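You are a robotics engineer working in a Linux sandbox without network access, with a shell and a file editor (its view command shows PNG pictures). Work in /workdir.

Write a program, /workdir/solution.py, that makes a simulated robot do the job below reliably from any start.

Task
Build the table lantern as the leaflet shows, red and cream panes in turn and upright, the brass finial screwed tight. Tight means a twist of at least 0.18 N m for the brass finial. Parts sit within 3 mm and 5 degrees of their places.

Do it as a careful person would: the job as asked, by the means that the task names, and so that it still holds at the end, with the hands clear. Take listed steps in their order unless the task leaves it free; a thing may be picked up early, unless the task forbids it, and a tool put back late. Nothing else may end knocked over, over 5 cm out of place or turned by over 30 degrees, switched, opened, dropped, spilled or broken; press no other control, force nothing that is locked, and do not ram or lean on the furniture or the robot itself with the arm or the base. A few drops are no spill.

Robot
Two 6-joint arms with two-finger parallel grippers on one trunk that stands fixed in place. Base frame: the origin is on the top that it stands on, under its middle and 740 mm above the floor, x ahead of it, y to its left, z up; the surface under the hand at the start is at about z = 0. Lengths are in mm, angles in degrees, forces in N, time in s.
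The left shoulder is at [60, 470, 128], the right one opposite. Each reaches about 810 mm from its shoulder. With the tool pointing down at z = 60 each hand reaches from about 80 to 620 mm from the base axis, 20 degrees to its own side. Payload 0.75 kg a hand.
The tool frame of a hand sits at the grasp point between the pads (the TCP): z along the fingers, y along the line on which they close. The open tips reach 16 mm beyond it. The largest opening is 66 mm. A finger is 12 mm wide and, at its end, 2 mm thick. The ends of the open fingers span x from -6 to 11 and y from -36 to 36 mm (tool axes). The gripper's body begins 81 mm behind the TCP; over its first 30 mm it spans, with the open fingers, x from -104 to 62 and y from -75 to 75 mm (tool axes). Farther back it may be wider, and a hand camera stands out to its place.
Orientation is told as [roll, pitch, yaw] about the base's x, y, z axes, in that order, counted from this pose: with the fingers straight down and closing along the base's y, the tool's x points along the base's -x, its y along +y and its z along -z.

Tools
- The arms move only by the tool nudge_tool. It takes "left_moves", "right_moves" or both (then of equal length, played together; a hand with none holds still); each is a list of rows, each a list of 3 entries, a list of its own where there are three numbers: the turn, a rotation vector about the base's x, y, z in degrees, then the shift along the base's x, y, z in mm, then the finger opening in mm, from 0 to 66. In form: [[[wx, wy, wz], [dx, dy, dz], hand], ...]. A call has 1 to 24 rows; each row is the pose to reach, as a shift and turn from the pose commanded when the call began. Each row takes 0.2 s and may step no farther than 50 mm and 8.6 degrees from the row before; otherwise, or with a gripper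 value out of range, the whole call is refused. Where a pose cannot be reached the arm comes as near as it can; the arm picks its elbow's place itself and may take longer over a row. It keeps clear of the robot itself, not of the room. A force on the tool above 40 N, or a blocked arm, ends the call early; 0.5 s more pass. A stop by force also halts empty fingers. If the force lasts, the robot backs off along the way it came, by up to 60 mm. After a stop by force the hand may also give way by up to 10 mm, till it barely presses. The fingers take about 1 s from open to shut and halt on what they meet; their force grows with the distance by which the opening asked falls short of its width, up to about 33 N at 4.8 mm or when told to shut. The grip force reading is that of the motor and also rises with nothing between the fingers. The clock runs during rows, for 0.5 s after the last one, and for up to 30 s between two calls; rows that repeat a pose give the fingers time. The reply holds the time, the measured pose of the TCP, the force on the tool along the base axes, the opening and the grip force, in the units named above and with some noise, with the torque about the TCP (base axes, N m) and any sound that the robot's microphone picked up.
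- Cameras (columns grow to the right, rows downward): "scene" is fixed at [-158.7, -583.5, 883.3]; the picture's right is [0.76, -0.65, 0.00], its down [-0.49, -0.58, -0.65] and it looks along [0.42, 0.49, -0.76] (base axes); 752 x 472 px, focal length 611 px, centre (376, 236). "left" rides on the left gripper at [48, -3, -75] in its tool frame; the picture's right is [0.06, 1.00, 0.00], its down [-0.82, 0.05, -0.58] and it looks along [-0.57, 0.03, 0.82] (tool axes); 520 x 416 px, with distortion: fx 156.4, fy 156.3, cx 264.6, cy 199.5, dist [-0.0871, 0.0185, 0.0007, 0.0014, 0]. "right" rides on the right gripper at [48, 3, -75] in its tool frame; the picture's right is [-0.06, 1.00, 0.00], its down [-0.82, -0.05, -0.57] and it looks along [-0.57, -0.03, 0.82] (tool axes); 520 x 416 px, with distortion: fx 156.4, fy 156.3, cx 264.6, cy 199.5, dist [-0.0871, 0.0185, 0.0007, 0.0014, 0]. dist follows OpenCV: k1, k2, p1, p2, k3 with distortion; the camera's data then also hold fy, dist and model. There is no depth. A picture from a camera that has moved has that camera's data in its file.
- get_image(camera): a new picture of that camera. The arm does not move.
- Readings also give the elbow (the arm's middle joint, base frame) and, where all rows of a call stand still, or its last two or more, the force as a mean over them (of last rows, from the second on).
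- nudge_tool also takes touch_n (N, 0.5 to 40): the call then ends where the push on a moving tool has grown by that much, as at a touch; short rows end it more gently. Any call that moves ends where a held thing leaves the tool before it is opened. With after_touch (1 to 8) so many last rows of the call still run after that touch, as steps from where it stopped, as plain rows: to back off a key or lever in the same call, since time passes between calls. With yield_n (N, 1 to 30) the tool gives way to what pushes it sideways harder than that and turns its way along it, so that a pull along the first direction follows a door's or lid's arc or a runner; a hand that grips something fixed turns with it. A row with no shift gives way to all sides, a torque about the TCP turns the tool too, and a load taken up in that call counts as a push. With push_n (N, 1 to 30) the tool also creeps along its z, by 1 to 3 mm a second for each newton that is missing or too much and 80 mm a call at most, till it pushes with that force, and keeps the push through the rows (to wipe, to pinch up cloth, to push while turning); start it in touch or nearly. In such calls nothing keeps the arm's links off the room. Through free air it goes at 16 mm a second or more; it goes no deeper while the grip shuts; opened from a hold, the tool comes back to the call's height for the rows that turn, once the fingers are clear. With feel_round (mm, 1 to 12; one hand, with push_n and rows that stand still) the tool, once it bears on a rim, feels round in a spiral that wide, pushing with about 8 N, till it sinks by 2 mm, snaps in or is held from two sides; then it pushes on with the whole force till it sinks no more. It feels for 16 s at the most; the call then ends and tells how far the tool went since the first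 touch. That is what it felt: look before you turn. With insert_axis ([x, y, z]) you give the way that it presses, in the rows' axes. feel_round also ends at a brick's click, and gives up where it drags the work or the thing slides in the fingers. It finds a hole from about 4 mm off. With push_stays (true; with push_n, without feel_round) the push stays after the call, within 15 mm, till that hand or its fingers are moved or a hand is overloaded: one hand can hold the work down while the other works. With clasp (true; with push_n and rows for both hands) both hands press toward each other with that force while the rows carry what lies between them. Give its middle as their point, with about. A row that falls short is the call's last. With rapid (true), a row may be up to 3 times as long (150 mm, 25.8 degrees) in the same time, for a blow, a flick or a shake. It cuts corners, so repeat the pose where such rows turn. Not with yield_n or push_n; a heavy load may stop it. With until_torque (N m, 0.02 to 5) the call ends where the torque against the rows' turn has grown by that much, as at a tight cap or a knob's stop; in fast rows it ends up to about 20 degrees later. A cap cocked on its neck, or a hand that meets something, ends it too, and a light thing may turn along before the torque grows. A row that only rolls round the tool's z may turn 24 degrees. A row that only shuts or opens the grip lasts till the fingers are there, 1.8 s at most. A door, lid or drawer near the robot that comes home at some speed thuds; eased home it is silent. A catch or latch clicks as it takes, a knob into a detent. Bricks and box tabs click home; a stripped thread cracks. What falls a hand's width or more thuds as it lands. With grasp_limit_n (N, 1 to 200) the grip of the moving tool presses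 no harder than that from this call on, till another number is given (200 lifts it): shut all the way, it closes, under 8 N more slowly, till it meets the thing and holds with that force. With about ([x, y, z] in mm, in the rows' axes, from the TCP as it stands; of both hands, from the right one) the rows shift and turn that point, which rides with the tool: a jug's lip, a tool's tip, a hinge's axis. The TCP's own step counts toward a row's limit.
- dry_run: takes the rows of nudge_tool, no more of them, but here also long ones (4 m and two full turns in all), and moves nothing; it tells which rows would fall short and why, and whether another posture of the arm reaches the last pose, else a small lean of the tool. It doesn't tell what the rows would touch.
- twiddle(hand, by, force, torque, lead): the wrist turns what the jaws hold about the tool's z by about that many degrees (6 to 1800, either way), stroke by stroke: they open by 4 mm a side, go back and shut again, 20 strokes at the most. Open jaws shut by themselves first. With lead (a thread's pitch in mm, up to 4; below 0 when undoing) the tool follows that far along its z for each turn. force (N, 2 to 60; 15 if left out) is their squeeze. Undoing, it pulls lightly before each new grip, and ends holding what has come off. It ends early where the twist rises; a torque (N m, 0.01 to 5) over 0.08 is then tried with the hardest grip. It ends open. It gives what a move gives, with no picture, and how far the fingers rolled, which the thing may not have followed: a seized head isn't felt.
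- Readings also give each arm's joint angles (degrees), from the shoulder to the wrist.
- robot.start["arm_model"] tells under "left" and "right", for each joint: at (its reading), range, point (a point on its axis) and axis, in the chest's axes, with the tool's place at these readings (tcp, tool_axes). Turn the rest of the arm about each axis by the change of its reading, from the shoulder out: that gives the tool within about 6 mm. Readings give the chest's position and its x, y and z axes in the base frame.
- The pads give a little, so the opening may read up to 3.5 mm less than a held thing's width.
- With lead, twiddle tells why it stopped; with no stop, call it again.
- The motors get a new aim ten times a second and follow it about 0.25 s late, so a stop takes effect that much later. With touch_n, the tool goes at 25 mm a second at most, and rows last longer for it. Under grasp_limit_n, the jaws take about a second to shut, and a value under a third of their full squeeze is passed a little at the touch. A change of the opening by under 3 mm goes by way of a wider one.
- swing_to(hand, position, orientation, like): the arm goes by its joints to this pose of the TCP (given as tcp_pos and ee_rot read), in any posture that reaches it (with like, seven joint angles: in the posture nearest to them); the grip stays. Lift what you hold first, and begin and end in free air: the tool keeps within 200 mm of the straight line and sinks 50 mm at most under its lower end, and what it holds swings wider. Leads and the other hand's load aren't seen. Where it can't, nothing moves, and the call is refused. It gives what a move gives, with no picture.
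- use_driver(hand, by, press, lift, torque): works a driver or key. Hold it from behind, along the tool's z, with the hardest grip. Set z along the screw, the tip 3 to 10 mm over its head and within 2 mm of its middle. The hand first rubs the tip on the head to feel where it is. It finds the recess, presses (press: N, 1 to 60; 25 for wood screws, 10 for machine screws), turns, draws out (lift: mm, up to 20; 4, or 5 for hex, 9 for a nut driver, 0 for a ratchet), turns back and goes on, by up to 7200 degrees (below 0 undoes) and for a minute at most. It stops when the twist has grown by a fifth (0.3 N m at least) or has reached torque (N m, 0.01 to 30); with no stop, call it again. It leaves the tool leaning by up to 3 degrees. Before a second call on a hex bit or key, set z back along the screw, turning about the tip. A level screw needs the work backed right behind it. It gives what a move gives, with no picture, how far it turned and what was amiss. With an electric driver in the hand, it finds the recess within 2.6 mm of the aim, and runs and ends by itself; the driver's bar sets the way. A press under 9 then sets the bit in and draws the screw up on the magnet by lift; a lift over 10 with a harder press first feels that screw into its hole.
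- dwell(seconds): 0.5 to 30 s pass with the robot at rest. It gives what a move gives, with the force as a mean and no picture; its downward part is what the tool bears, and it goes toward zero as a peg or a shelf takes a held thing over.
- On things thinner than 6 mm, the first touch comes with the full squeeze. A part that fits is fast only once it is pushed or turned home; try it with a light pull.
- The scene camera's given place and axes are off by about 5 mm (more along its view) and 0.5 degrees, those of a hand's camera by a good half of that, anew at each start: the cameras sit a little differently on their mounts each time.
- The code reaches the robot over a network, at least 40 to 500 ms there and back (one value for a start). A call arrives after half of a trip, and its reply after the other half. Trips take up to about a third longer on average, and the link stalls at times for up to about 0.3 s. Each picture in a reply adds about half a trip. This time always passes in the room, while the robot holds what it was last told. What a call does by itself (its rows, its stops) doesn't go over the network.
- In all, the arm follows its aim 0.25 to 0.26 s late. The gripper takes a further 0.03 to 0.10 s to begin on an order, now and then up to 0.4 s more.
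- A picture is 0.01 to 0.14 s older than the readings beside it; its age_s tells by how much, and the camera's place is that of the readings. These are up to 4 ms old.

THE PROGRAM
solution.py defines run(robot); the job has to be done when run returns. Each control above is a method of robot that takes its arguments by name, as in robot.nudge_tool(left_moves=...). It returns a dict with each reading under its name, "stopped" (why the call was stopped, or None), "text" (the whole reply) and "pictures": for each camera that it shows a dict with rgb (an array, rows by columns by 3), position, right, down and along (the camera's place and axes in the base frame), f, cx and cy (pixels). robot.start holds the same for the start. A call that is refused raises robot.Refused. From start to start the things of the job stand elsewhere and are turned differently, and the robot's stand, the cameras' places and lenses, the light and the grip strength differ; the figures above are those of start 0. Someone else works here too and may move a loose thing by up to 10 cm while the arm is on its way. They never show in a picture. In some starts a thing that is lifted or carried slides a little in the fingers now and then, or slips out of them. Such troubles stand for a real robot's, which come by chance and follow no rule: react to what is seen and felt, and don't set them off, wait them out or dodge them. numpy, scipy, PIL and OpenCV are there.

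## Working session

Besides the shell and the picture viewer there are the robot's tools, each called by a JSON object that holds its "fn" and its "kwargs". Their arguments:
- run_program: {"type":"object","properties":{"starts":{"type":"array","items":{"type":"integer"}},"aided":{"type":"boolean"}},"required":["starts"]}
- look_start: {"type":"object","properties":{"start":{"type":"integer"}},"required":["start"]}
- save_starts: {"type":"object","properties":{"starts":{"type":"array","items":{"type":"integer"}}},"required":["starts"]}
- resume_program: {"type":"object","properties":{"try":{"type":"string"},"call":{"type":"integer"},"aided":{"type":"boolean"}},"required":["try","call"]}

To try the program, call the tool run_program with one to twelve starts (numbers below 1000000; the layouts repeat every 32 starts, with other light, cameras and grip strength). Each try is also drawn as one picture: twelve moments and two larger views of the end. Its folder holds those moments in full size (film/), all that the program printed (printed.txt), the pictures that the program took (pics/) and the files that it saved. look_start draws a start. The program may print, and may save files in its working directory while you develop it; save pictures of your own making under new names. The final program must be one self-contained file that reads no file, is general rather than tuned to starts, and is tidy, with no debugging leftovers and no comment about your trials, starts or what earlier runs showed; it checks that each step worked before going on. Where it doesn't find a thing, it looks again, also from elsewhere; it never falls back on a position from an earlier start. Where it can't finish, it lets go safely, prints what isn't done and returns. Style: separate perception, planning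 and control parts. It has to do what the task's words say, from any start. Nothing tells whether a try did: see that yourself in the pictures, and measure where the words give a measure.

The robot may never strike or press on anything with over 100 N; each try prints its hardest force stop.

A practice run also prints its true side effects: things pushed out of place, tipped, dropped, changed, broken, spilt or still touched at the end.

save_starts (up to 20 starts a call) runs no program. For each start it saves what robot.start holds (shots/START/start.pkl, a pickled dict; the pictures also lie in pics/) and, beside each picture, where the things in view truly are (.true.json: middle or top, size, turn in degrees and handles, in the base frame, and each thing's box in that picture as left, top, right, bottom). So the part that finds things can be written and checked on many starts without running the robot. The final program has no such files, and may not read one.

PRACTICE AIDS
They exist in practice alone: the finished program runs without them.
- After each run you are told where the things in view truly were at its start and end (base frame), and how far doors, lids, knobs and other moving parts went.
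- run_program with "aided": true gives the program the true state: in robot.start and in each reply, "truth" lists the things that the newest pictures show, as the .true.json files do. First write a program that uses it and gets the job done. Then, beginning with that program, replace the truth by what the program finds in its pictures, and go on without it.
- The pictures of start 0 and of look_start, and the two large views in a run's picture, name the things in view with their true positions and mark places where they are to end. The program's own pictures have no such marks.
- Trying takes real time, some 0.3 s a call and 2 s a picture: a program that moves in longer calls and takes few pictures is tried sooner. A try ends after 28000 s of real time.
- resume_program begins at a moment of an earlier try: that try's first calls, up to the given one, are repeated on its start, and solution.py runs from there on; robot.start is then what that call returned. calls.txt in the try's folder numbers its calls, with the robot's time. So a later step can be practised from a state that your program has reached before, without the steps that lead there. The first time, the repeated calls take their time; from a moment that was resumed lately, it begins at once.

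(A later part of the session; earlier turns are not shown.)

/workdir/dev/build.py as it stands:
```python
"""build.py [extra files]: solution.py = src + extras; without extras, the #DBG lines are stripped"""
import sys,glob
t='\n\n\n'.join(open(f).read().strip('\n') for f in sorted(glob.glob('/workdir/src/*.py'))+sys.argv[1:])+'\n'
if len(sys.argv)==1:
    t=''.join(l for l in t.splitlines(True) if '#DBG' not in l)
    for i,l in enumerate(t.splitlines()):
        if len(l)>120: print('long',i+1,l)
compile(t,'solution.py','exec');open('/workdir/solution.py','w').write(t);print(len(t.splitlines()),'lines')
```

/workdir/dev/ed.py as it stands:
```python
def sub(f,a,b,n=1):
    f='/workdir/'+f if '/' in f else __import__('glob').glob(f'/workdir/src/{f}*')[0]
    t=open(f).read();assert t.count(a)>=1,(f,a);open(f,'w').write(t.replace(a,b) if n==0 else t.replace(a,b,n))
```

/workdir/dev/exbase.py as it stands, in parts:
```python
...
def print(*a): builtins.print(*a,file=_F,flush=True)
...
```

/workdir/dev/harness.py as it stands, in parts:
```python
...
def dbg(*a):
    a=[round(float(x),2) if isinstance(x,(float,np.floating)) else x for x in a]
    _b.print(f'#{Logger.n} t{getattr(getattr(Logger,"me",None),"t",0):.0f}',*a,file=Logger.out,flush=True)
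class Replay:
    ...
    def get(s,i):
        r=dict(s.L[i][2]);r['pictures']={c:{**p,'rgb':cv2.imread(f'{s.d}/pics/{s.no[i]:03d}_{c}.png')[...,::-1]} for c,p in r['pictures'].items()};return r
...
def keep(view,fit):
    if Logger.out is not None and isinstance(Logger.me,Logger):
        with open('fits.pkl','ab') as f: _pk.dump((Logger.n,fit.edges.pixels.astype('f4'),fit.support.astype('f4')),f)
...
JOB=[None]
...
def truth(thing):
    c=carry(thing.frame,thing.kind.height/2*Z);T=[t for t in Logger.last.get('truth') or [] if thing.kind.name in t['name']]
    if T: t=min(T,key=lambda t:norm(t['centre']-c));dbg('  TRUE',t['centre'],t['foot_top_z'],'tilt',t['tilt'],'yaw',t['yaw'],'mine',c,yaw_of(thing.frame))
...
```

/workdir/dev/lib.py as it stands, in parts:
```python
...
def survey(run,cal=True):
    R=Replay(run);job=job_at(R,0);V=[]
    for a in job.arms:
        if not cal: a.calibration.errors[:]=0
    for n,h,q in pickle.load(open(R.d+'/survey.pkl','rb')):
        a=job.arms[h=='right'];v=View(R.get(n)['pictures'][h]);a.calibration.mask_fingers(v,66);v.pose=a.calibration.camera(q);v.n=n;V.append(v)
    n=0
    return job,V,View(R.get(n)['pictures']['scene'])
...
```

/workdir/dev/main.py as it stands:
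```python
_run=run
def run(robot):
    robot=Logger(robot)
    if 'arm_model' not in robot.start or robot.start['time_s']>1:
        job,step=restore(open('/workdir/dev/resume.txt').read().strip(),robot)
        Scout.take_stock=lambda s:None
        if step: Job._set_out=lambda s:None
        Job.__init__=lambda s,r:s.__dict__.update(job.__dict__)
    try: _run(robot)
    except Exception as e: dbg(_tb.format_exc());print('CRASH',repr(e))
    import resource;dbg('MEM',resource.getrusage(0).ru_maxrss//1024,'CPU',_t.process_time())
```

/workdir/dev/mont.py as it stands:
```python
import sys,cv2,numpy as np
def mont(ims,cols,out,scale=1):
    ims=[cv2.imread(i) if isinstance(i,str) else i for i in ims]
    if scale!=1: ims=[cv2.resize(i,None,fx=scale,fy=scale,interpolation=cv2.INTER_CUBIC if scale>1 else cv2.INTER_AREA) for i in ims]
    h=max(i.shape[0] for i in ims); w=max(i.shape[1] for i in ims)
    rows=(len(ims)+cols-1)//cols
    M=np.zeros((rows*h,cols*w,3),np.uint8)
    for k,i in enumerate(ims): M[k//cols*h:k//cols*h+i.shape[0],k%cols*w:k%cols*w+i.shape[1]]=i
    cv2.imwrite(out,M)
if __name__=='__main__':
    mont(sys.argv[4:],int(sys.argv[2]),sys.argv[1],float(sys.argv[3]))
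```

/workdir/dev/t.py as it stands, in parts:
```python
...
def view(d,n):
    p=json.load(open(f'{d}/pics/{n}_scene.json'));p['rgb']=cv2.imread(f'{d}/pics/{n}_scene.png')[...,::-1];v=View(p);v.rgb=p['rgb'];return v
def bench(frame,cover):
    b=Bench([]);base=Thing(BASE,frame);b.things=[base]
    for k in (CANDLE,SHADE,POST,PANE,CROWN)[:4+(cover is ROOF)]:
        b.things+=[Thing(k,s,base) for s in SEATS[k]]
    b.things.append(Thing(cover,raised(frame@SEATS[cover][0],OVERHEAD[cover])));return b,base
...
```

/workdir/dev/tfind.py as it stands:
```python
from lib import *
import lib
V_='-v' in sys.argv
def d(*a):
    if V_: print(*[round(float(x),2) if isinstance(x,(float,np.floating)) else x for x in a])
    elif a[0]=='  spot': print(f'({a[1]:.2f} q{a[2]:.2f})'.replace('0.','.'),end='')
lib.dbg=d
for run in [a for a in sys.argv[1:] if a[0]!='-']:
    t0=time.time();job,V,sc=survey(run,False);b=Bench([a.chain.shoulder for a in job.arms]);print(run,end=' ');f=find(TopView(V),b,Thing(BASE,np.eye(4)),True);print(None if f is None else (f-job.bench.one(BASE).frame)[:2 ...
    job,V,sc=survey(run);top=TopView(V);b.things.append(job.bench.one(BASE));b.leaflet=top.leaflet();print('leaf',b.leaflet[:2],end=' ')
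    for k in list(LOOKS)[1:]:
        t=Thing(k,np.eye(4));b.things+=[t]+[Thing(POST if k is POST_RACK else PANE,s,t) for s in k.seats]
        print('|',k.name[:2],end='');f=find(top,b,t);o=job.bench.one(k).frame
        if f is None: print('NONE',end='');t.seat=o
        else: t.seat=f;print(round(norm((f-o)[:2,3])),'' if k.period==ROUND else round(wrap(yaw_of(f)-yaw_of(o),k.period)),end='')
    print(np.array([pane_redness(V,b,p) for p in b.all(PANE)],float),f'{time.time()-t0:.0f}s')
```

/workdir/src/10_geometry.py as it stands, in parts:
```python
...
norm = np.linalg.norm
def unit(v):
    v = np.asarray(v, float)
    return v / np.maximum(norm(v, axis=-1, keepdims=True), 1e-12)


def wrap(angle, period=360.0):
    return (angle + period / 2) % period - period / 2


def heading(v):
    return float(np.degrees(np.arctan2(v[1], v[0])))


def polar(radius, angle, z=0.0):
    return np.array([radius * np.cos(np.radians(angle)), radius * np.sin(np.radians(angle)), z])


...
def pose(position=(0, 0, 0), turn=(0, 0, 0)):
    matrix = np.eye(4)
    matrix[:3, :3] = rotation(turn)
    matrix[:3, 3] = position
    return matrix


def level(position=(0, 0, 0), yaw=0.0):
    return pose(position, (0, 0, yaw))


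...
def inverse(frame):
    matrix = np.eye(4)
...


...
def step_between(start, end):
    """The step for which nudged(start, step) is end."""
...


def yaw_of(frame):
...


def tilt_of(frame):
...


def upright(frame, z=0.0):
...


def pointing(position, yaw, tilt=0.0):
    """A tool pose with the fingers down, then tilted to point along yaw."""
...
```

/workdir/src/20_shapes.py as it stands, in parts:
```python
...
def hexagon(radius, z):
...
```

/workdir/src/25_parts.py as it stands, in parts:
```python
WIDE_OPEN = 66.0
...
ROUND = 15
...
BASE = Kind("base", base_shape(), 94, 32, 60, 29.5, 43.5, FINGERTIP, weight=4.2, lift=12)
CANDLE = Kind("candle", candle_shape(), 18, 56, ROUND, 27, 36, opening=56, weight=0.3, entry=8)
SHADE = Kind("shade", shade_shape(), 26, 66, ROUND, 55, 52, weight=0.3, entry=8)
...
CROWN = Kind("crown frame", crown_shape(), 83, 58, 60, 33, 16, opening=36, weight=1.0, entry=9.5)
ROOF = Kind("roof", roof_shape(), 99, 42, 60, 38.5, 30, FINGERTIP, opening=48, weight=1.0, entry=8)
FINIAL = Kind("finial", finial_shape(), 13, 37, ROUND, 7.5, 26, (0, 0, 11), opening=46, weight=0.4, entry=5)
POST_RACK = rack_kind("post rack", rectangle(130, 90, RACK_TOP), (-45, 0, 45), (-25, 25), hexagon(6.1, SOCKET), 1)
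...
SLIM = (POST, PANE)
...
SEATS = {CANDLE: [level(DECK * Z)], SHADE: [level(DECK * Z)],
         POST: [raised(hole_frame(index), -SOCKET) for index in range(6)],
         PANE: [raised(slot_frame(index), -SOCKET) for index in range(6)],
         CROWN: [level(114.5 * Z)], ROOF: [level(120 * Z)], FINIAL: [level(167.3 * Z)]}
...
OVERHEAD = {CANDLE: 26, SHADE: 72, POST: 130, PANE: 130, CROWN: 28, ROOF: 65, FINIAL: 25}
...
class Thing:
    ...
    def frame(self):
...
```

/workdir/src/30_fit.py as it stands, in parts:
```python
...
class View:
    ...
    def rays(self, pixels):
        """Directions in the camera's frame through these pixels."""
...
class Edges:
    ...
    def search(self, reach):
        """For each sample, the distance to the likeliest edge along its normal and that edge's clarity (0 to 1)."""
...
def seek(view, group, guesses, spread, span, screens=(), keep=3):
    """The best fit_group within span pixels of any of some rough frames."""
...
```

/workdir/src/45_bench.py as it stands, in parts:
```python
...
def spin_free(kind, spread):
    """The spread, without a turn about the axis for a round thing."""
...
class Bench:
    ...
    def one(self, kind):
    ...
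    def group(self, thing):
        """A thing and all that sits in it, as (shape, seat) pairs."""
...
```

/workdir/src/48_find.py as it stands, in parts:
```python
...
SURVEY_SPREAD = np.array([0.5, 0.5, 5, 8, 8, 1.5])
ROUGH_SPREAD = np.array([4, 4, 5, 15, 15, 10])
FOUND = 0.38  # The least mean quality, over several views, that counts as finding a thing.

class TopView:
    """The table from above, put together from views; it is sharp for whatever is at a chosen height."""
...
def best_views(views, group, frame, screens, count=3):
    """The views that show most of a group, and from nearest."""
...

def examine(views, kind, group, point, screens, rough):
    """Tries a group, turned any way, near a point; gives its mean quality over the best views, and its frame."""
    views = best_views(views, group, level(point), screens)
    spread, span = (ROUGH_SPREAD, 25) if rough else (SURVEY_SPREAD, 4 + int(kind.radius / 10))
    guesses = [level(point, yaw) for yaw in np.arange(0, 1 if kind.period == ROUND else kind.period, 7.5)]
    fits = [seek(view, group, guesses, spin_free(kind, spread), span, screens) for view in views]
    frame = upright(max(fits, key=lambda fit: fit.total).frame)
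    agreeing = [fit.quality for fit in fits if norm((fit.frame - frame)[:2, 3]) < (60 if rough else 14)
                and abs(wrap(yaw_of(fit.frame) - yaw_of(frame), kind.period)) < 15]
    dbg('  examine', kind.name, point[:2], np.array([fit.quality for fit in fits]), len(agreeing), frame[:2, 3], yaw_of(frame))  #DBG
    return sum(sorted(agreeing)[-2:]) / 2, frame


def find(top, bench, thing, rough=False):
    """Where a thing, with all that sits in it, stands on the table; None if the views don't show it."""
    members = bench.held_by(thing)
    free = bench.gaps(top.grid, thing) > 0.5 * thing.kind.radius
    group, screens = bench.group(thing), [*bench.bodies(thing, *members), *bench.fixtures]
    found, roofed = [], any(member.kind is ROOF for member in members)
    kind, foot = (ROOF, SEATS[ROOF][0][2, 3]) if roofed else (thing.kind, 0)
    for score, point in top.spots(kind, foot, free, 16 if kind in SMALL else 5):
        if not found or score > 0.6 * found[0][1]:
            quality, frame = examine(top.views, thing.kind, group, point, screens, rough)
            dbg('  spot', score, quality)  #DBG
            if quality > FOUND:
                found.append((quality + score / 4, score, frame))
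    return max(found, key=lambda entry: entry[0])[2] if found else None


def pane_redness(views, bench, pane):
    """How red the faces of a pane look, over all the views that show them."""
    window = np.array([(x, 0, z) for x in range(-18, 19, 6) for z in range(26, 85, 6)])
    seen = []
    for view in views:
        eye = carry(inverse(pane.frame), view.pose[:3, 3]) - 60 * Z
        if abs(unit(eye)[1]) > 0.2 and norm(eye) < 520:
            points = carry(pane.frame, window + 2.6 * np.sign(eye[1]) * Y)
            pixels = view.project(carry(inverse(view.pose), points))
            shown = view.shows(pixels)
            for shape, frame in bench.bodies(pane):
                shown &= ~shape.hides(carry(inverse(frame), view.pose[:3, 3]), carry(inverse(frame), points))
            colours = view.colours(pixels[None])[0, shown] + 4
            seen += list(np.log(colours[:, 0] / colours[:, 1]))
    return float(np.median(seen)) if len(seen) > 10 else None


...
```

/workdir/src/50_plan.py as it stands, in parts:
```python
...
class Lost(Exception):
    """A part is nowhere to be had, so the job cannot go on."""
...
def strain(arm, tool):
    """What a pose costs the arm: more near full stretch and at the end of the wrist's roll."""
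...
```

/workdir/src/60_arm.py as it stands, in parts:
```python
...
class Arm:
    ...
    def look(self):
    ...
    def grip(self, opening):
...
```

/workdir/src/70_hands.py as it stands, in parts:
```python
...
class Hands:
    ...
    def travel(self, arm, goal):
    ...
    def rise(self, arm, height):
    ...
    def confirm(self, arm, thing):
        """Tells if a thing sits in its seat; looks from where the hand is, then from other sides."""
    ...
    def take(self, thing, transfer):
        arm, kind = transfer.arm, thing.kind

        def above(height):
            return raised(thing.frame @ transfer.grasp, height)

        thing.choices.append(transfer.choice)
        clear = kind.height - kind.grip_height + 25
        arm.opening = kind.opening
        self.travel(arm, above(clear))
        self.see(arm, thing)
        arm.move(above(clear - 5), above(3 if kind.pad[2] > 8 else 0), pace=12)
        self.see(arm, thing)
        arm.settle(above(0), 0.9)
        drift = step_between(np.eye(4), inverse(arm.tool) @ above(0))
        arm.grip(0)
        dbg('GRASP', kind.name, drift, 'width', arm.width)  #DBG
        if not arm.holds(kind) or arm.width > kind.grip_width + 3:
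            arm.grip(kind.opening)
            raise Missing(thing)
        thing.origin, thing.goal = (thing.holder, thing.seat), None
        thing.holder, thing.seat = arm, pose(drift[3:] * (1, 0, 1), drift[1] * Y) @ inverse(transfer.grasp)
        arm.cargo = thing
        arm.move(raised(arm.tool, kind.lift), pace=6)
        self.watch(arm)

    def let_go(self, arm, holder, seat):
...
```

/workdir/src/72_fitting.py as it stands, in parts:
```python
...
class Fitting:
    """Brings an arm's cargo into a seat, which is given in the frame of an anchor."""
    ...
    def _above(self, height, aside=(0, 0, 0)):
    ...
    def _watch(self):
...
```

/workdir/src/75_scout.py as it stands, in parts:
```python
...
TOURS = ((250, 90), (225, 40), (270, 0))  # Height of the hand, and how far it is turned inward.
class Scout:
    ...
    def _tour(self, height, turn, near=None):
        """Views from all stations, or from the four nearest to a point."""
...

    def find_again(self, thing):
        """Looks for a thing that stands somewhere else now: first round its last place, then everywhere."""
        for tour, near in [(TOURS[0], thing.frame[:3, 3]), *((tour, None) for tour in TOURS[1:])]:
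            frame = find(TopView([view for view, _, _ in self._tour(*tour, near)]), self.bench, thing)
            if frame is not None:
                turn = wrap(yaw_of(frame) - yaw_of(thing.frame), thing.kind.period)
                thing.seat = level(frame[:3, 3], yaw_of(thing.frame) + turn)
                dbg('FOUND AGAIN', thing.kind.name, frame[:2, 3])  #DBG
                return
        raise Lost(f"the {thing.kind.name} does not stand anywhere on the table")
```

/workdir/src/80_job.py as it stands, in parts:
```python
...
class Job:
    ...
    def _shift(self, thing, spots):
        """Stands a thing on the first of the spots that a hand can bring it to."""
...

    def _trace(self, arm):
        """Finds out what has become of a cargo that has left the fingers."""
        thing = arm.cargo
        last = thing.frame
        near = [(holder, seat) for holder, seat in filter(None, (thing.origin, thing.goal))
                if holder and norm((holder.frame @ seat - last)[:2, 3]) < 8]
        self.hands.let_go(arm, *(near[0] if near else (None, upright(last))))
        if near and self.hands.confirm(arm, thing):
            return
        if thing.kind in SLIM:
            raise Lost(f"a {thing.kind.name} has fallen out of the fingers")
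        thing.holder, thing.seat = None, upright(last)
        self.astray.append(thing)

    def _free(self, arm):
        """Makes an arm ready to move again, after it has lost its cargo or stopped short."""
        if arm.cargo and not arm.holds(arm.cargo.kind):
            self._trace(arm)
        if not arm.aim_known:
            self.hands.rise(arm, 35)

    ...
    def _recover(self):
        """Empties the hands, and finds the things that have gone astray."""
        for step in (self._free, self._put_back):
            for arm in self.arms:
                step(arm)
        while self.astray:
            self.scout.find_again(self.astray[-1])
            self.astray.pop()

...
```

```bash
cd /workdir; grep " cal \|waists" runs/031_start207/out.txt | cut -c1-80 | paste - - - ; grep -A8 "^def survey" dev/lib.py | tail -5; cat > dev/t2.py <<'E'
from lib import *
for run in sys.argv[1:]:
    job,V,sc=survey(run);R=Replay(run);T={}
    for l in R.L[:60][::-1]:
        for t in l[2].get('truth') or []: T[t['name']]=t
    for a in job.arms: print(a.calibration.errors)
    for k in (SHADE,CANDLE,FINIAL):
        t=next(t for n,t in T.items() if k.name in n);p=np.array([*t['centre'][:2],0]);g=[(k.shape,np.eye(4))]
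        for v in best_views(V,g,level(p),job.bench.fixtures):
            f=seek(v,g,[level(p)],spin_free(k,SURVEY_SPREAD),12,[]);e=v.pose[:3,3]
            print(k.name,v.n,round(f.quality,2),f.frame[:2,3]-p[:2],e.round(),np.degrees(norm(unit(f.frame[:3,3]-e)-unit(p-e))).round(1))
E
cd dev; python t2.py 031_start207; cat ../src/35_calibration.py | sed -n 5,76p
```

```text
#29 t70 cal 0.83 [228.6   72.48  -2.57]	#31 t74 cal 0.82 [192.23  87.1    0.03]	#34 t82 cal 0.82 [187.67  81.27  -2.17]
#39 t96 cal 0.83 [196.6   67.25   3.03]	#41 t101 cal 0.83 [209.62  75.05   0.19]	#44 t109 cal 0.83 [208.91  74.14  -0.16]
#49 t124 cal 0.78 [186.51  81.25   0.15]	#51 t128 cal 0.81 [187.16  82.38   0.31]	#54 t136 cal 0.82 [186.92  84.91   0.44]
#54 t136 waists [-0.9   2.74]		
    for n,h,q in pickle.load(open(R.d+'/survey.pkl','rb')):
        a=job.arms[h=='right'];v=View(R.get(n)['pictures'][h]);a.calibration.mask_fingers(v,66);v.pose=a.calibration.camera(q);v.n=n;V.append(v)
    n=0
    return job,V,View(R.get(n)['pictures']['scene'])
KN={k.name:k for k in list(globals().values()) if isinstance(k,Kind)}
[-0.9   0.22  0.4  -2.27 -0.14 -1.65 -0.09  0.06  0.01 -0.11  0.09 -0.47]
[ 2.78 -0.24 -0.14 -7.06  0.17 -0.57  0.13 -0.08  0.   -0.37 -0.67 -0.41]
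shade 21 0.6 [ 4.56 10.08] [ 103. -251.  339.] 1.8
shade 23 0.56 [4.75 8.21] [ 264. -292.  338.] 1.3
shade 10 0.76 [18.09 -2.68] [119. 250. 330.] 1.8
candle 8 0.58 [ 4.82 10.07] [276. 294. 331.] 1.9
candle 6 0.67 [4.96 9.85] [409. 187. 328.] 1.9
candle 10 0.7 [ 6.81 10.13] [119. 250. 330.] 1.7
# ======================================================================================

class Calibration:
    """Corrects one arm's readings. Its errors are six joint offsets and a small step at the tool."""

    SPREAD = np.array([0.8, 0.8, 0.8, 2, 2, 3.5, 0.25, 0.25, 0.25, 0.8, 0.6, 1.2])
    MOUNT_SPREAD = np.array([0.3, 0.3, 0.3, 3, 3, 3])
    SIGHTING_NOISE = np.diag([0.12, 0.12, 0.12, 0.25, 0.25, 0.25]) ** 2

    def __init__(self, chain, view, rigging, width):
        self.chain, self.errors, self.sightings = chain, np.zeros(12), []
        fingers = fingers_shape(width)
        starts = [(0, 0, 0, x, y, z) for x in range(-8, 9, 4) for y in (-4, 0, 4) for z in range(-8, 9, 4)]
        fits = [Fit(view, lambda x: [(fingers, inverse(nudged(rigging, x)))], self.MOUNT_SPREAD, start,
                    reaches=(14, 10, 6, 3, 2)) for start in starts]
        self.mount = nudged(rigging, max(fits, key=lambda fit: fit.quality).x)

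    def tool(self, joints, errors=None):
        errors = self.errors if errors is None else errors
        return self.chain.forward(joints + errors[:6]) @ pose(errors[9:], errors[6:9])

    def camera(self, joints):
        return self.tool(joints) @ self.mount

    def joints(self, tool):
        return self.chain.solve(tool @ inverse(pose(self.errors[9:], self.errors[6:9]))) - self.errors[:6]

    def mask_fingers(self, view, width):
        covered = np.zeros(view.clear.shape, np.uint8)
        for side in (1, -1):
            front, tip, back = view.project(carry(inverse(self.mount), finger_edges(width, side)[:3]))
            knuckle = front[0] + 0.2 * (front[1] - front[0])
            border = view.centre[0] + side * 400
            corners = [front[0], *tip, *back, (back[1][0], 600), (border, 600), (border, knuckle[1]), knuckle]
            cv2.fillPoly(covered, [np.rint(corners).astype(np.int32)], 1)
        view.clear &= cv2.dilate(covered, np.ones((7, 7))) == 0

    def learn(self, joints, seen, covariance):
        """Takes in a sighting, in the camera's frame, of a thing that stands level on the table.

        Sightings are grouped; a new group begins where the thing has plainly been moved.
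        """
        weight = np.linalg.inv(np.linalg.cholesky(covariance + self.SIGHTING_NOISE))
        last = [self.tool(group[-1][0]) @ group[-1][1] for group in self.sightings[-1:]]
        if not last or norm((self.camera(joints) @ seen - last[0])[:2, 3]) > 25:
            self.sightings.append([])
        self.sightings[-1].append((joints, self.mount @ seen, weight))
        for _ in range(2):
            information, pull = np.diag(self.SPREAD ** -2), -self.errors * self.SPREAD ** -2
            for group in self.sightings:
                slopes, gaps = self._equations(group)
                information, pull = information + slopes.T @ slopes, pull - slopes.T @ gaps
            self.errors = self.errors + np.linalg.solve(information, pull)

    def _equations(self, group):
        """Linear equations for the errors, with the thing's own unknown place taken out."""
        frames = [self.tool(joints) @ seen for joints, seen, _ in group]
        place = level(frames[-1][:3, 3] * (1, 1, 0), yaw_of(frames[-1]))
        rows = []
        for frame, (joints, seen, weight) in zip(frames, group):
            slopes = [step_between(np.eye(4), inverse(frame) @ self.tool(joints, self.errors + 0.1 * e) @ seen) / 0.1
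                      for e in np.eye(12)]
            gap = step_between(np.eye(4), inverse(place) @ frame)
            rows.append(weight @ np.column_stack([*slopes, gap, np.eye(6)[:, 2:5]]))
        rows, trust = np.array(rows), np.ones(len(rows))
        for _ in range(2):
            own, free = np.split((rows * trust[:, None, None]).reshape(-1, 16), [13], axis=1)
            own = own - free @ np.linalg.lstsq(free, own, rcond=None)[0]
            slopes, gaps = own[:, :12], own[:, 12]
            rest = gaps - slopes @ np.linalg.solve(slopes.T @ slopes + np.diag(self.SPREAD ** -2), slopes.T @ gaps)
            trust = (1 + (rest.reshape(-1, 6) ** 2).sum(1) / 15) ** -0.5
        return slopes, gapsTraceback (most recent call last):
  File "/workdir/dev/t2.py", line 8, in <module>
    t=next(t for n,t in T.items() if k.name in n);p=np.array([*t['centre'][:2],0]);g=[(k.shape,np.eye(4))]
StopIteration
```

```bash
cd /workdir; cat > dev/e.py <<'E'
from ed import *
s=open('/workdir/src/48_find.py').read()
a=s.index('    frame = upright(max(fits, key=lambda fit: fit.total).frame)');b=s.index('def find(top')
s=s[:a]+'''    rays = np.array([view.pose[:3, 3] - point for view in views])
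    doubts = (0.08 if rough else 0.023) * norm(rays, axis=1) ** 2 / rays[:, 2]  # In mm; slanting views are vaguer.
    sightings = sorted(zip(fits, doubts), key=lambda sighting: -sighting[0].total / sighting[1])
    verdicts = [(fit.quality / 2, upright(fit.frame)) for fit in fits]
    for (fit, doubt), (other, other_doubt) in itertools.combinations(sightings, 2):
        turn = wrap(yaw_of(fit.frame) - yaw_of(other.frame), kind.period)
        if norm((fit.frame - other.frame)[:2, 3]) < doubt + other_doubt and abs(turn) < 15:
            verdicts.append(((fit.quality + other.quality) / 2, upright(fit.frame)))
    dbg('  examine', kind.name, point[:2], np.array([fit.quality for fit in fits]), doubts, len(verdicts))  #DBG
    return max(verdicts, key=lambda verdict: verdict[0])


'''+s[b:]
s=s.replace('gives its mean quality over the best views, and its frame','gives its mean quality in two views that agree, and its frame')
open('/workdir/src/48_find.py','w').write(s)
E
cd dev; python e.py; nproc; ls -d ../runs/0{19,2,3}*/survey.pkl | cut -d/ -f3 > /tmp/runs.txt; wc -l < /tmp/runs.txt; time (cat /tmp/runs.txt | xargs -P $(nproc) -n 1 python tfind.py > /tmp/tfind.txt 2>&1); python - <<'E'
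import re
L=[l for l in open('/tmp/tfind.txt') if l[:1]=='0']
print(len(L))
for l in L:
    parts=l.split('|');bad=[]
    for p in parts[1:]:
        q=sorted(float(x) for x in re.findall(r'q(-?\d?\.\d+)',p));m=re.search(r'\)(\d+)',p)
        if 'NONE' in p or int(m.group(1))>20 or q[-1]<.47 or (len(q)>1 and q[-2]>.38): bad.append(p[:110])
    if bad or 'None' in parts[0]: print(parts[0][:13],*bad)
E
```

```text
2
62
61
019_start111   sh(.55 q.24)(.46 q.70)23 
019_start113   ca(.58 q.68)(.50 q.39)(.44 q.22)(.44 q.28)(.36 q.29)3 [0.07 0.19 0.22 0.86 0.81 0.97] 7s

019_start115   ca(.58 q.67)(.50 q.42)(.46 q.58)(.41 q.27)(.36 q.26)3 [0.09 0.17 0.19 0.74 0.78 0.73] 8s

019_start118   ca(.62 q.47)(.52 q.12)(.49 q.61)(.42 q.35)1 [0.16 0.21 0.21 0.84 0.85 0.96] 10s

020_start111   ca(.70 q.67)(.62 q.15)(.52 q.47)(.48 q.27)(.43 q.32)(.43 q.13)3 [0.11 0.2  0.27 0.76 0.76 0.89] 9s

020_start117   ca(.62 q.26)(.61 q.69)(.54 q.22)(.50 q.15)(.49 q.07)(.45 q.30)(.44 q.47)0 [0.11 0.17 0.19 0.87 0.83 0.89] 8s

020_start120   ca(.66 q.72)(.59 q.14)(.55 q.31)(.46 q.48)(.43 q.47)(.39 q.17)0 [0.06 0.15 0.14 0.76 0.83 0.78] 8s

020_start121   fi(.86 q.76)(.57 q.40)0 
020_start124   ca(.72 q.69)(.58 q.12)(.55 q.25)(.48 q.26)(.45 q.51)0 [0.12 0.14 0.13 0.77 0.84 0.81] 8s

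020_start127   ca(.62 q.58)(.56 q.14)(.51 q.43)(.43 q.08)(.42 q.11)3 [0.05 0.13 0.13 0.75 0.77 0.73] 8s

021_start129   ca(.52 q.27)(.51 q.11)(.45 q.22)(.41 q.09)(.41 q.18)(.38 q.25)(.34 q.62)(.31 q.47)(.20 q.19)0 [0.1  0.16 0.17
021_start130   ca(.74 q.29)(.54 q.12)(.52 q.20)(.51 q.62)(.42 q.11)(.41 q.12)(.35 q.49)0 [0.15 0.17 0.13 0.84 0.86 0.85] 7s

021_start133   ca(.63 q.27)(.52 q.10)(.49 q.12)(.39 q.25)(.37 q.60)(.33 q.39)(.26 q.31)(.26 q.19)(.25 q.11)(.24 q.40)(.23 q.
022_start138   ca(.54 q.35)(.53 q.06)(.47 q.21)(.41 q.49)(.39 q.13)(.37 q.62)(.37 q.11)(.28 q.19)(.28 q.10)(.28 q.11)0 [0.19
022_start141   ca(.71 q.69)(.59 q.25)(.46 q.44)0 [0.09 0.19 0.17 0.65 0.76 0.84] 10s

022_start143   ca(.72 q.65)(.61 q.15)(.58 q.47)(.46 q.27)(.46 q.11)2 [0.19 0.23 0.27 0.6  0.7  0.82] 8s

022_start147   ca(.61 q.67)(.50 q.22)(.45 q.41)(.38 q.49)1 [0.1  0.19 0.19 0.74 0.91 0.72] 8s

023_start149   ca(.57 q.05)(.56 q.73)(.52 q.21)(.51 q.16)(.47 q.27)(.45 q.47)(.39 q.24)1 [0.13 0.18 0.2  0.91 0.87 0.98] 9s

023_start150   ca(.55 q.12)(.55 q.03)(.54 q.66)(.49 q.40)(.37 q.45)(.36 q.20)0 [0.08 0.16 0.16 0.8  0.82 0.96] 7s

023_start152   ca(.70 q.68)(.52 q.14)(.44 q.44)(.43 q.44)0 [0.08 0.11 0.18 0.74 0.93 0.8 ] 7s

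023_start153   sh(.56 q.49)(.39 q.26)(.38 q.45)0 
023_start154   ca(.60 q.68)(.53 q.24)(.52 q.19)(.41 q.19)(.37 q.46)4 [0.06 0.14 0.13 0.79 0.88 0.77] 8s

023_start165   ca(.54 q.24)(.52 q.12)(.47 q.11)(.38 q.57)(.38 q.31)(.34 q.30)(.28 q.32)(.24 q.18)(.24 q.35)(.23 q.46)0 [0.11
028_start160   ca(.56 q.42)(.54 q.54)(.42 q.33)(.41 q.28)(.35 q.30)(.35 q.10)1 [0.09 0.16 0.13 0.82 0.83 0.88] 7s

028_start166   ca(.72 q.62)(.59 q.12)(.53 q.29)(.47 q.26)(.46 q.44)0 [0.13 0.21 0.2  0.81 0.78 0.83] 7s

028_start179   ca(.55 q.60)(.46 q.40)(.42 q.24)(.42 q.50)(.37 q.45)(.36 q.14)(.36 q.09)(.36 q.24)1 [0.05 0.14 0.15 0.68 0.8 
028_start183   ca(.73 q.30)(.69 q.68)(.62 q.27)(.52 q.18)(.52 q.16)(.43 q.17)(.42 q.42)4 [0.12 0.14 0.12 0.77 0.8  0.9 ] 9s

028_start184   ca(.72 q.75)(.58 q.12)(.52 q.28)(.45 q.52)(.45 q.44)0 [0.1  0.15 0.21 0.81 0.91 0.89] 7s

real	4m17.307s
user	8m10.706s
sys	0m15.635s
Traceback (most recent call last):
  File "<stdin>", line 8, in <module>
AttributeError: 'NoneType' object has no attribute 'group'
```

```bash
cd /workdir; grep -h -m1 "left the tool" runs/028*/out.txt | cut -c1-220 | head -2; for f in $(grep -l "left the tool" runs/0{1,2}*/out.txt); do echo $f $(grep -m1 -B12 "left the tool" $f | grep -iv "settle" | tail -3 | cut -c1-70 | tr '\n' '|'); done; sed -n 1,22p src/45_bench.py | tail -18; sed -n 795,826p dev/clean_029.py; sed -n 528,553p dev/clean_029.py; sed -n 594,629p dev/clean_029.py; sed -n 1074,1147p dev/clean_029.py
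```

```text
#502 t950 STOPPED stopped in row 1 (right hand): the held thing left the tool; the commanded pose is now the measured one
runs/015_start27/out.txt #54 t136 LIFT base left [ 0.02 0.13 -0. 0.18 -0.64 -2.24] [ 0.01 -|#55 t136 held base [0.19 0.79 0.8 0.79] 228 [-0.03 -1.44 4.85 -0.22 |#57 t143 STOPPED stopped in row 8 (left hand): the held thing left the|
runs/021_start133/out.txt #55 t136 track base 0.79 256 [ 0.04 0.01 0.02 -0.13 -0.12 -0.04]|#56 t139 GRASP base [-0.02 -0.08 -0.07 -0.38 -0.32 0.35] width 43.9|#57 t141 STOPPED stopped in row 10 (right hand): the held thing left t|
runs/021_start134/out.txt #140 t303 GRASP shade [-0.09 0.18 0.15 0.35 -0.23 0.9 ] width 49.9|#142 t306 held shade [0.51 0.54 0.54 0.52 0.42] 73 [ 0.01 -0.03 -0. |#143 t310 STOPPED stopped in row 13 (right hand): the held thing left |
runs/021_start135/out.txt #522 t924 GRASP crown frame [-0.06 -0.03 0.14 0.09 0.21 0.23] widt|#524 t927 held crown frame [0.7 0.7 0.7 0.69 0.43] 104 [ 0.01 -0.08|#525 t930 STOPPED stopped in row 8 (left hand): the held thing left th|
runs/022_start139/out.txt #60 t142 went left [242.73 -23.33 76.88] [-0.18 -0.08 -0.02 -0.18 0.|#61 t142 held base [0.76 0.76 0.76 0.76 0.76] 223 [-0.03 0.01 0. -|#62 t144 STOPPED stopped in row 5 (left hand): the held thing left the|
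runs/023_start166/out.txt #135 t302 track base 0.77 252 [-0.01 -0.06 -0. -0.23 0.38 0.36]|#137 t306 GRASP base [ 0.11 -0.29 0.07 0.3 0.05 -0.67] width 43.0|#138 t307 STOPPED stopped in row 4 (left hand): the held thing left th|
runs/028_start192/out.txt #500 t946 GRASP roof [ 0.05 -0.22 -0.05 0.23 0.35 -0.05] width 28.9|#501 t949 TROUBLE the roof has left the fingers|#502 t950 STOPPED stopped in row 1 (right hand): the held thing left t|
STANDING_SPREAD = np.array([0.3, 0.3, 3, 4, 4, 0.8])
MEMBER_SPREAD = np.array([1, 1, 1, 1, 1, 0.6])
HELD_SPREAD = np.array([0.5, 1.2, 1.0, 1.0, 0.4, 1.2])
SLIPPED_SPREAD = np.array([0.02, 3, 0.02, 2, 0.02, 3])
HAND_SPREAD = np.array([0.1, 0.2, 0.1, 2.5, 0.8, 2.5])
LEANS = {POST: [polar(3, angle) for angle in range(0, 360, 60)], PANE: [angle * X for angle in (2.5, -2.5, 5, -5)]}
PLAIN = 0.3  # The least quality of a fit that counts as seeing the thing.


def spin_free(kind, spread):
    """The spread, without a turn about the axis for a round thing."""
    return spread * (1, 1, 0.01 if kind.period == ROUND else 1, 1, 1, 1)


def slips(view, thing, limit, step, screens=()):
    """The likeliest frames for the spot where a thing was gripped, if it has slid or swung by up to limit."""
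    pad, back = thing.holder.frame @ level(thing.kind.pad), inverse(view.pose)
    group, steps = [(thing.kind.shape, inverse(pad) @ thing.frame)], range(-limit, limit + 1, step)
    def track_held(self, view, thing):
        """Measures how a thing sits in the fingers, with the camera of the hand that holds it.

        Of a slim thing, that camera sees too little to tell how it has swung or slid.
        """
        pad = thing.holder.frame @ level(thing.kind.pad)
        trials = [(0, pad, HELD_SPREAD / 4)]
        if thing.kind in SLIM:
            trials = [(0, pad, HELD_SPREAD / (3, 99, 3, 99, 3, 99))]
        else:
            trials += [(0.03, pad, HELD_SPREAD), *((0.12, frame, HELD_SPREAD) for frame in slips(view, thing, 12, 3))]
        self._refit_held(view, thing, trials, self.bodies(thing))

    def track_side(self, view, thing):
        """Measures how a thing sits in the fingers, with the camera of the other hand."""
        tool = thing.holder.frame
        guesses = [tool @ level((x, 0, z)) for x in sorted(range(-14, 15, 2), key=abs) for z in (0, -3, 3)]
        fit = seek(view, [(fingers_shape(thing.holder.width), np.eye(4))], guesses, HAND_SPREAD, 0)
        if fit.quality >= PLAIN:
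            view.pose = tool @ inverse(fit.frame) @ view.pose
        finger = [(Shape().prism(rectangle(24, 60, 15) + 3 * X, -60), tool)]
        trials = [(0, frame, SLIPPED_SPREAD) for frame in slips(view, thing, 24, 2, finger)]
        self._refit_held(view, thing, [(-0.03, tool @ level(thing.kind.pad), SLIPPED_SPREAD), *trials], finger)

    def _refit_held(self, view, thing, trials, screens):
        """Takes the best fit of some trials, each a handicap, a frame for the pad and a spread."""
        seat = level(-np.array(thing.kind.pad)) @ thing.seat
        fits = [(fit_group(view, [(thing.kind.shape, seat)], frame, spread, screens, (3, 2, 1.5)), handicap)
                for handicap, frame, spread in trials]
        fit = max(fits, key=lambda entry: entry[0].total - 0.2 * entry[0].extent - entry[1] * fits[0][0].extent)[0]
        if fit.quality >= PLAIN:
            thing.seat = inverse(thing.holder.frame) @ fit.frame @ seat
class Fit:
    """Fits place(x), a list of (shape, pose in the camera's frame), to the picture's edges.

    x is expected near zero, with the given spread (standard deviations, or a covariance).
    """

    def __init__(self, view, place, spread, start=None, screens=(), reaches=(5, 3, 2, 1.5)):
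        spread = np.asarray(spread, float)
        prior = np.diag(spread ** -2.0) if spread.ndim == 1 else np.linalg.inv(spread)
        self.x = np.zeros(len(spread)) if start is None else np.array(start, float)
        self.information = np.zeros_like(prior)
        for reach in reaches:
            edges = Edges(view, place(self.x), screens)
            if len(edges) < 6:
                break
            self._improve(edges, place, prior, reach)
        self.bodies = place(self.x)
        self.edges = Edges(view, self.bodies, screens)
        self.support = np.zeros(0)
        if len(self.edges):
            gap, clarity = self.edges.search(2)
            self.support = clarity * np.exp(-(gap / 1.2) ** 2)
        self.total, self.extent = float(self.support @ self.edges.weights), float(self.edges.weights.sum())
        self.quality = self.total / max(self.extent, 20)
        self.covariance = np.linalg.inv(self.information + prior)

def placed(group, frame):
    return [(shape, frame @ seat) for shape, seat in group]


def fit_group(view, group, frame, spread, screens=(), reaches=(5, 3, 2, 1.5), start=None):
    """The Fit of (shape, seat) pairs that move together about a frame, with that frame as it is found.

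    Frames are in the base's axes here, and spread is about the frame's own.
    """
    back = inverse(view.pose)
    fit = Fit(view, lambda x: placed(group, back @ frame @ pose(x[3:], x[:3])), spread, start,
              placed(screens, back), reaches)
    fit.frame = frame @ pose(fit.x[3:], fit.x[:3])
    return fit


def seek(view, group, guesses, spread, span, screens=(), keep=3):
    """The best fit_group within span pixels of any of some rough frames."""
    maps, back = edge_maps(view), inverse(view.pose)
    ranked = []
    for guess in guesses:
        edges = Edges(view, placed(group, back @ guess), placed(screens, back))
        shift, score = best_shift(maps, edges, span)
        if shift.any():
            middle = edges.points.mean(0)
            ray = view.pose[:3, :3] @ view.rays([view.project(middle) + shift])[0]
            before = view.pose[:3, :3] @ middle
            guess = level(ray * before[2] / min(ray[2], -0.1) - before) @ guess
        ranked.append((score, guess))
    ranked.sort(key=lambda entry: -entry[0])
    starts = [guesses[0]] + [guess for _, guess in ranked[:keep]]
    return max((fit_group(view, group, guess, spread, screens, (5, 4, 3, 2, 1.5)) for guess in starts),
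               key=lambda fit: fit.quality)


# ======================================================================================
def grasps(kind):
    """The ways to hold a thing, as (cost, tool pose in its frame)."""
    yaws = {BASE: (0, 20, 40), CROWN: (0, 20, 40), ROOF: (0, 12, -12)}.get(kind, (0,))
    ways = [(tilt, yaw, 0) for tilt in TILTS for yaw in yaws]
    if kind is POST:  # Right beside the shoulder, it can only be had by its upper end.
        ways += [(tilt, 0, rise) for tilt in (0, 18) for rise in (7, 13)]
    return [((tilt / 20) ** 2 + (tilt < 0) + (rise / 6) ** 2,
             pointing((kind.grip_height + rise) * Z, yaw, tilt) @ level(-np.array(kind.pad)))
            for tilt, yaw, rise in ways]


class Access:
    """For each arm and grasp, the cheapest of the turns that leave a thing at this frame looking the same."""

    def __init__(self, arms, bench, thing, frame):
        kind, room = thing.kind, Room(bench.obstacles(thing))
        skin = hand_skin(kind.opening)
        skin = skin[skin[:, 2] < kind.pad[2] - 8]
        turns = np.arange(0, 360, kind.period)
        costs = np.full((len(arms), len(grasps(kind)), len(turns)), UNWORKABLE)
        for a, g, t in np.ndindex(costs.shape):
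            tool = frame @ level(yaw=turns[t]) @ grasps(kind)[g][1]
            cost = strain(arms[a], raised(tool, 20))
            if cost < UNWORKABLE:
                gap = room.clearance(tool, skin)
                if gap > 0:
                    costs[a, g, t] = cost + 12 / (gap + 3) + 3 * crowding(arms[a], tool) + grasps(kind)[g][0] / 2
        self.costs, self.turns = costs.min(2), turns[costs.argmin(2)]


@dataclass
class Transfer:
    """Which arm takes a thing, by what grasp, and how the thing is turned at its new place."""

    cost: float
    arm: object
    grasp: np.ndarray
    turn: np.ndarray
    choice: tuple  # The numbers of the arm and the grasp.


def plan_transfer(arms, thing, source, target, upright_only=False):
    """The best Transfer between two Accesses. After repeated failures, another grasp or arm is preferred."""
    costs = source.costs + target.costs
    for arm, grasp in thing.choices[1:]:
        costs[arm] += 0.5
        costs[arm, grasp] += 4
    costs = costs[:, :1 if upright_only else None]
    best = np.unravel_index(costs.argmin(), costs.shape)
    return Transfer(costs[best], arms[best[0]], level(yaw=source.turns[best]) @ grasps(thing.kind)[best[1]][1],
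                    level(yaw=target.turns[best] - source.turns[best]), best)


def plan_next(arms, bench, kind):
    """The next part of a kind, its seat and its Transfer, such that the rest of them can follow."""
    base, seats = bench.one(BASE), SEATS[kind]
    waiting = [thing for thing in bench.all(kind) if thing.holder is not base]
    fitted = [(thing, int(np.argmin([norm((seat - thing.seat)[:, 3]) for seat in seats])))
              for thing in bench.all(kind) if thing.holder is base]
    free = sorted(set(range(len(seats))) - {index for _, index in fitted})
    sources = [Access(arms, bench, thing, thing.frame) for thing in waiting]
    targets = {index: Access(arms, bench, waiting[0], base.frame @ seats[index]) for index in free}
    transfers = {(thing, index): plan_transfer(arms, thing, source, targets[index], kind is FINIAL)
                 for thing, source in zip(waiting, sources) for index in free}

    def in_turn(pairs):
        return len({(PANE_COLOURS.index(thing.colour) + index) % 2 for thing, index in fitted + pairs}) == 1

    pairings = [list(zip(waiting, order)) for order in itertools.permutations(free)]
    pairs = min(filter(in_turn, pairings) if kind is PANE else pairings,
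                key=lambda pairs: sum(transfers[pair].cost for pair in pairs))
    thing, index = min(pairs, key=lambda pair: transfers[pair].cost)
    return thing, seats[index], transfers[thing, index]
```

```bash
cd /workdir; grep -n "DBG" src/80_job.py src/70_hands.py | cut -c1-150; cat > dev/e.py <<'E'
from ed import *
import re
sub('48_', '''FOUND = 0.38 ''', '''FALLEN_SPREAD = np.array([6, 6, 6, 10, 10, 8])
FOUND = 0.38 ''')
sub('48_', '''def pane_redness(''', '''def find_fallen(view, bench, thing, seat):
    """How a part lies that has fallen on the lantern, near the frame of its seat; None if the view doesn't show it."""
    kind = thing.kind
    guesses = [pose(seat[:3, 3] + rise * Z, lean) @ level(yaw=yaw) for rise in (0, 12, 24, 36)
               for lean in (np.zeros(3), *hexagon(10, 0), *hexagon(20, 0)) for yaw in trial_yaws(kind)]
    fit = seek(view, bench.group(thing), guesses, spin_free(kind, FALLEN_SPREAD), 45, keep=12)
    dbg('  fallen', kind.name, fit.quality, fit.extent, step_between(seat, fit.frame)); keep(view, fit)  #DBG
    return fit.frame if fit.quality > FOUND and fit.frame[2, 3] > seat[2, 3] - 8 else None


def pane_redness(''')
sub('48_', '''def examine(''', '''def trial_yaws(kind):
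    return np.arange(0, 1 if kind.period == ROUND else kind.period, 7.5)


def examine(''')
sub('48_', 'for yaw in np.arange(0, 1 if kind.period == ROUND else kind.period, 7.5)]', 'for yaw in trial_yaws(kind)]')
s=open('/workdir/src/75_scout.py').read()
s=s[:s.index('    def find_again')]+'''    def _find_on_table(self, thing, tour, near=None):
        frame = find(TopView([view for view, _, _ in self._tour(*tour, near)]), self.bench, thing)
        if frame is not None:
            turn = wrap(yaw_of(frame) - yaw_of(thing.frame), thing.kind.period)
            thing.holder, thing.seat = None, level(frame[:3, 3], yaw_of(thing.frame) + turn)
            dbg('FOUND AGAIN', thing.kind.name, frame[:2, 3])  #DBG
        return frame is not None

    def _find_on_lantern(self, thing):
        base = self.bench.one(BASE)
        seat = base.frame @ SEATS[thing.kind][0]
        top = seat[:3, 3] + (thing.kind.height + 85) * Z
        tools = {arm: pointing(top, heading(top - arm.chain.shoulder)) for arm in self.arms}
        arm = min(tools, key=lambda arm: strain(arm, tools[arm]))
        arm.opening = WIDE_OPEN
        self.hands.travel(arm, tools[arm])
        frame = find_fallen(arm.look(), self.bench, thing, seat)
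        if frame is not None:
            thing.holder, thing.seat = base, inverse(base.frame) @ frame
            dbg('FOUND FALLEN', thing.kind.name, tilt_of(frame)); truth(thing)  #DBG
        return frame is not None

    def find_again(self, thing):
        """Looks for a thing round its last place, on the lantern if it was on its way there, and then everywhere."""
        if not (self._find_on_table(thing, TOURS[0], thing.frame[:3, 3]) or thing.goal and self._find_on_lantern(thing)
                or any(self._find_on_table(thing, tour) for tour in TOURS[1:])):
            raise Lost(f"the {thing.kind.name} does not stand anywhere on the table")
'''
open('/workdir/src/75_scout.py','w').write(s)
sub('70_', '''        thing.origin, thing.goal = (thing.holder, thing.seat), None
''', '''        if thing.holder is not self.bench.one(BASE):
            thing.origin, thing.goal = (thing.holder, thing.seat), None
''')
s=open('/workdir/src/80_job.py').read()
a=s.index('    def _trace');b=s.index('    def _free')
s=s[:a]+'''    def _trace(self, arm):
        """Takes note of a cargo that has left the fingers. A slim one stays upright only in a socket."""
        thing = arm.cargo
        last = thing.frame
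        sockets = [(holder, seat) for holder, seat in filter(None, (thing.origin, thing.goal))
                   if thing.kind in SLIM and norm((holder.frame @ seat - last)[:2, 3]) < 8]
        self.hands.let_go(arm, *(sockets[0] if sockets else (None, upright(last))))
        if sockets and self.hands.confirm(arm, thing):
            return
        thing.holder, thing.seat = None, upright(last)
        if thing.kind in SLIM:
            raise Lost(f"a {thing.kind.name} has fallen out of the fingers")
        if thing not in self.astray:
            self.astray.append(thing)

'''+s[b:]
open('/workdir/src/80_job.py','w').write(s)
sub('80_', '''            self.scout.find_again(self.astray[-1])
''', '''            thing = self.astray[-1]
            self.scout.find_again(thing)
            if thing.holder:  # It has fallen on the lantern, and is fitted afresh from the table.
                self._shift(thing, [upright(thing.origin[1])])
''')
E
cd dev; python e.py; sed -n '/^def plan_route/,/^def grasps/p' ../src/50_plan.py; sed -i 's/;o=job.bench.one(k).frame/;o=(job.bench.one(k) or t).frame/' tfind.py; python tfind.py 031_start207 | tr '|' '\n' | grep "^ sh" | cut -c1-100;  python tfind.py -v 019_start111 | grep "examine shade"; python t2.py 019_start111 2>&1 | grep shade
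```

```text
src/80_job.py:22:                dbg('SHIFT', thing.kind.name, spot[:2, 3], transfer.arm.hand, transfer.cost, 180 - tilt_of(transfer.grasp))  #DBG
src/80_job.py:45:        dbg('ADD', kind.name, thing.frame[:2, 3], (base.frame @ seat)[:2, 3], transfer.arm.hand, transfer.cost, 180 - tilt_of(transfe
src/80_job.py:64:        dbg('LEFT', kind.name, step_between(seat, thing.seat)); truth(thing)  #DBG
src/80_job.py:68:            checkpoint(self, ORDER.index(kind) + 1)  #DBG
src/80_job.py:122:                dbg('TROUBLE', trouble)  #DBG
src/80_job.py:132:            dbg('INSPECT', kind.name, self.bench.one(kind).frame[2, 3], tilt_of(self.bench.one(kind).frame)); truth(self.bench.one(k
src/80_job.py:136:        checkpoint(self, 0)  #DBG
src/80_job.py:141:        checkpoint(self, 99)  #DBG
src/80_job.py:167:    JOB[0] = job  #DBG
src/70_hands.py:29:        dbg('went', arm.hand, goal[:3, 3], step_between(goal, arm.tool))  #DBG
src/70_hands.py:85:        truth(arm.cargo)  #DBG
src/70_hands.py:103:        dbg('GRASP', kind.name, drift, 'width', arm.width)  #DBG
src/70_hands.py:128:            dbg('stood', step_between(spot, thing.frame))  #DBG
def plan_route(arm, goal, skin, room, margin):
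    """Poses that lead up, across and down to the goal: as low as is clear, and straight across if possible."""
    start = arm.tool
    hub = arm.chain.shoulder * (1, 0.55, 0) + 200 * X
    roll = (arm.joints[5] + arm.calibration.joints(within_reach(arm, goal))[5]) / 2
    detour = pointing(hub, heading(hub - arm.chain.shoulder) + roll)
    drawn_in = [level(polar(80, heading(arm.chain.shoulder - tool[:3, 3]))) @ tool for tool in (start, goal)]
    (low, high), routes = sorted((start[2, 3], goal[2, 3])), []
    for corners in ([start, goal], [start, detour, goal], [start, *drawn_in, goal]):
        for height in np.r_[high, np.arange(high + 15, 286, 15), np.arange(high - 20, low, -20)]:
            try:
                across = [within_reach(arm, raised(corner, height - corner[2, 3])) for corner in corners]
                gap = min(room.clearance(tool, skin) for a, b in zip(across, across[1:])
                          for tool in way(arm, a, b, np.linspace(0, 1, 2 + int(way_length(arm, a, b) / 20))))
            except Trouble:
                continue
            if gap >= margin:
                return [*across, goal]
            routes.append((gap, [*across, goal]))
    gap, route = max(routes, key=lambda entry: entry[0], default=(-np.inf, None))
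    if gap < min(0, room.clearance(start, skin), room.clearance(goal, skin)):
        raise Trouble(f"the {arm.hand} hand has no clear way")
    return route


@functools.cache
def grasps(kind):
 sh(.47 q.68)218 
0 | sh  examine shade [ 718. -180.] [0.11 0.31 0.17] [15.21 41.34 23.09] 6
  examine shade [  34. -213.] [0.64 0.61 0.76] [ 7.86 11.28 23.18] 6
shade 25 0.64 [-9.46 11.05] [  92. -241.  329.] 2.5
shade 27 0.61 [-8.9   9.88] [ 257. -274.  326.] 1.7
shade 14 0.76 [ 8.3  -3.09] [115. 251. 324.] 0.9
```

```bash
cd /workdir; cat > dev/drops.py <<'E'
_approach=Fitting._approach
DROPS={}
def _dropping(self,overview,again):
    if not DROPS:
        rng=np.random.default_rng(int(abs(JOB[0].bench.one(ROOF).frame[0,3])*100));a=lambda r:polar(r,rng.uniform(0,360))
        DROPS.update({CROWN:[a(rng.uniform(2,9))],ROOF:[a(rng.uniform(12,30)),a(rng.uniform(0,6))],SHADE:[a(2)] if JOB[0].bench.one(POST_RACK).frame[1,3]<290 else []})
    if DROPS.get(self.kind):
        aside=DROPS[self.kind].pop();self.hands.travel(self.arm,self._above(OVERHEAD[self.kind],aside));print('TEST DROP',self.kind.name,aside[:2].round());dbg('TEST DROP',self.kind.name,aside)
        self.arm.grip(self.kind.opening);self.hands.rise(self.arm,10);self.arm.grip(0);self._watch()
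    _approach(self,overview,again)
Fitting._approach=_dropping
E
python dev/build.py dev/harness.py dev/drops.py dev/main.py
```

```text
2175 lines
```

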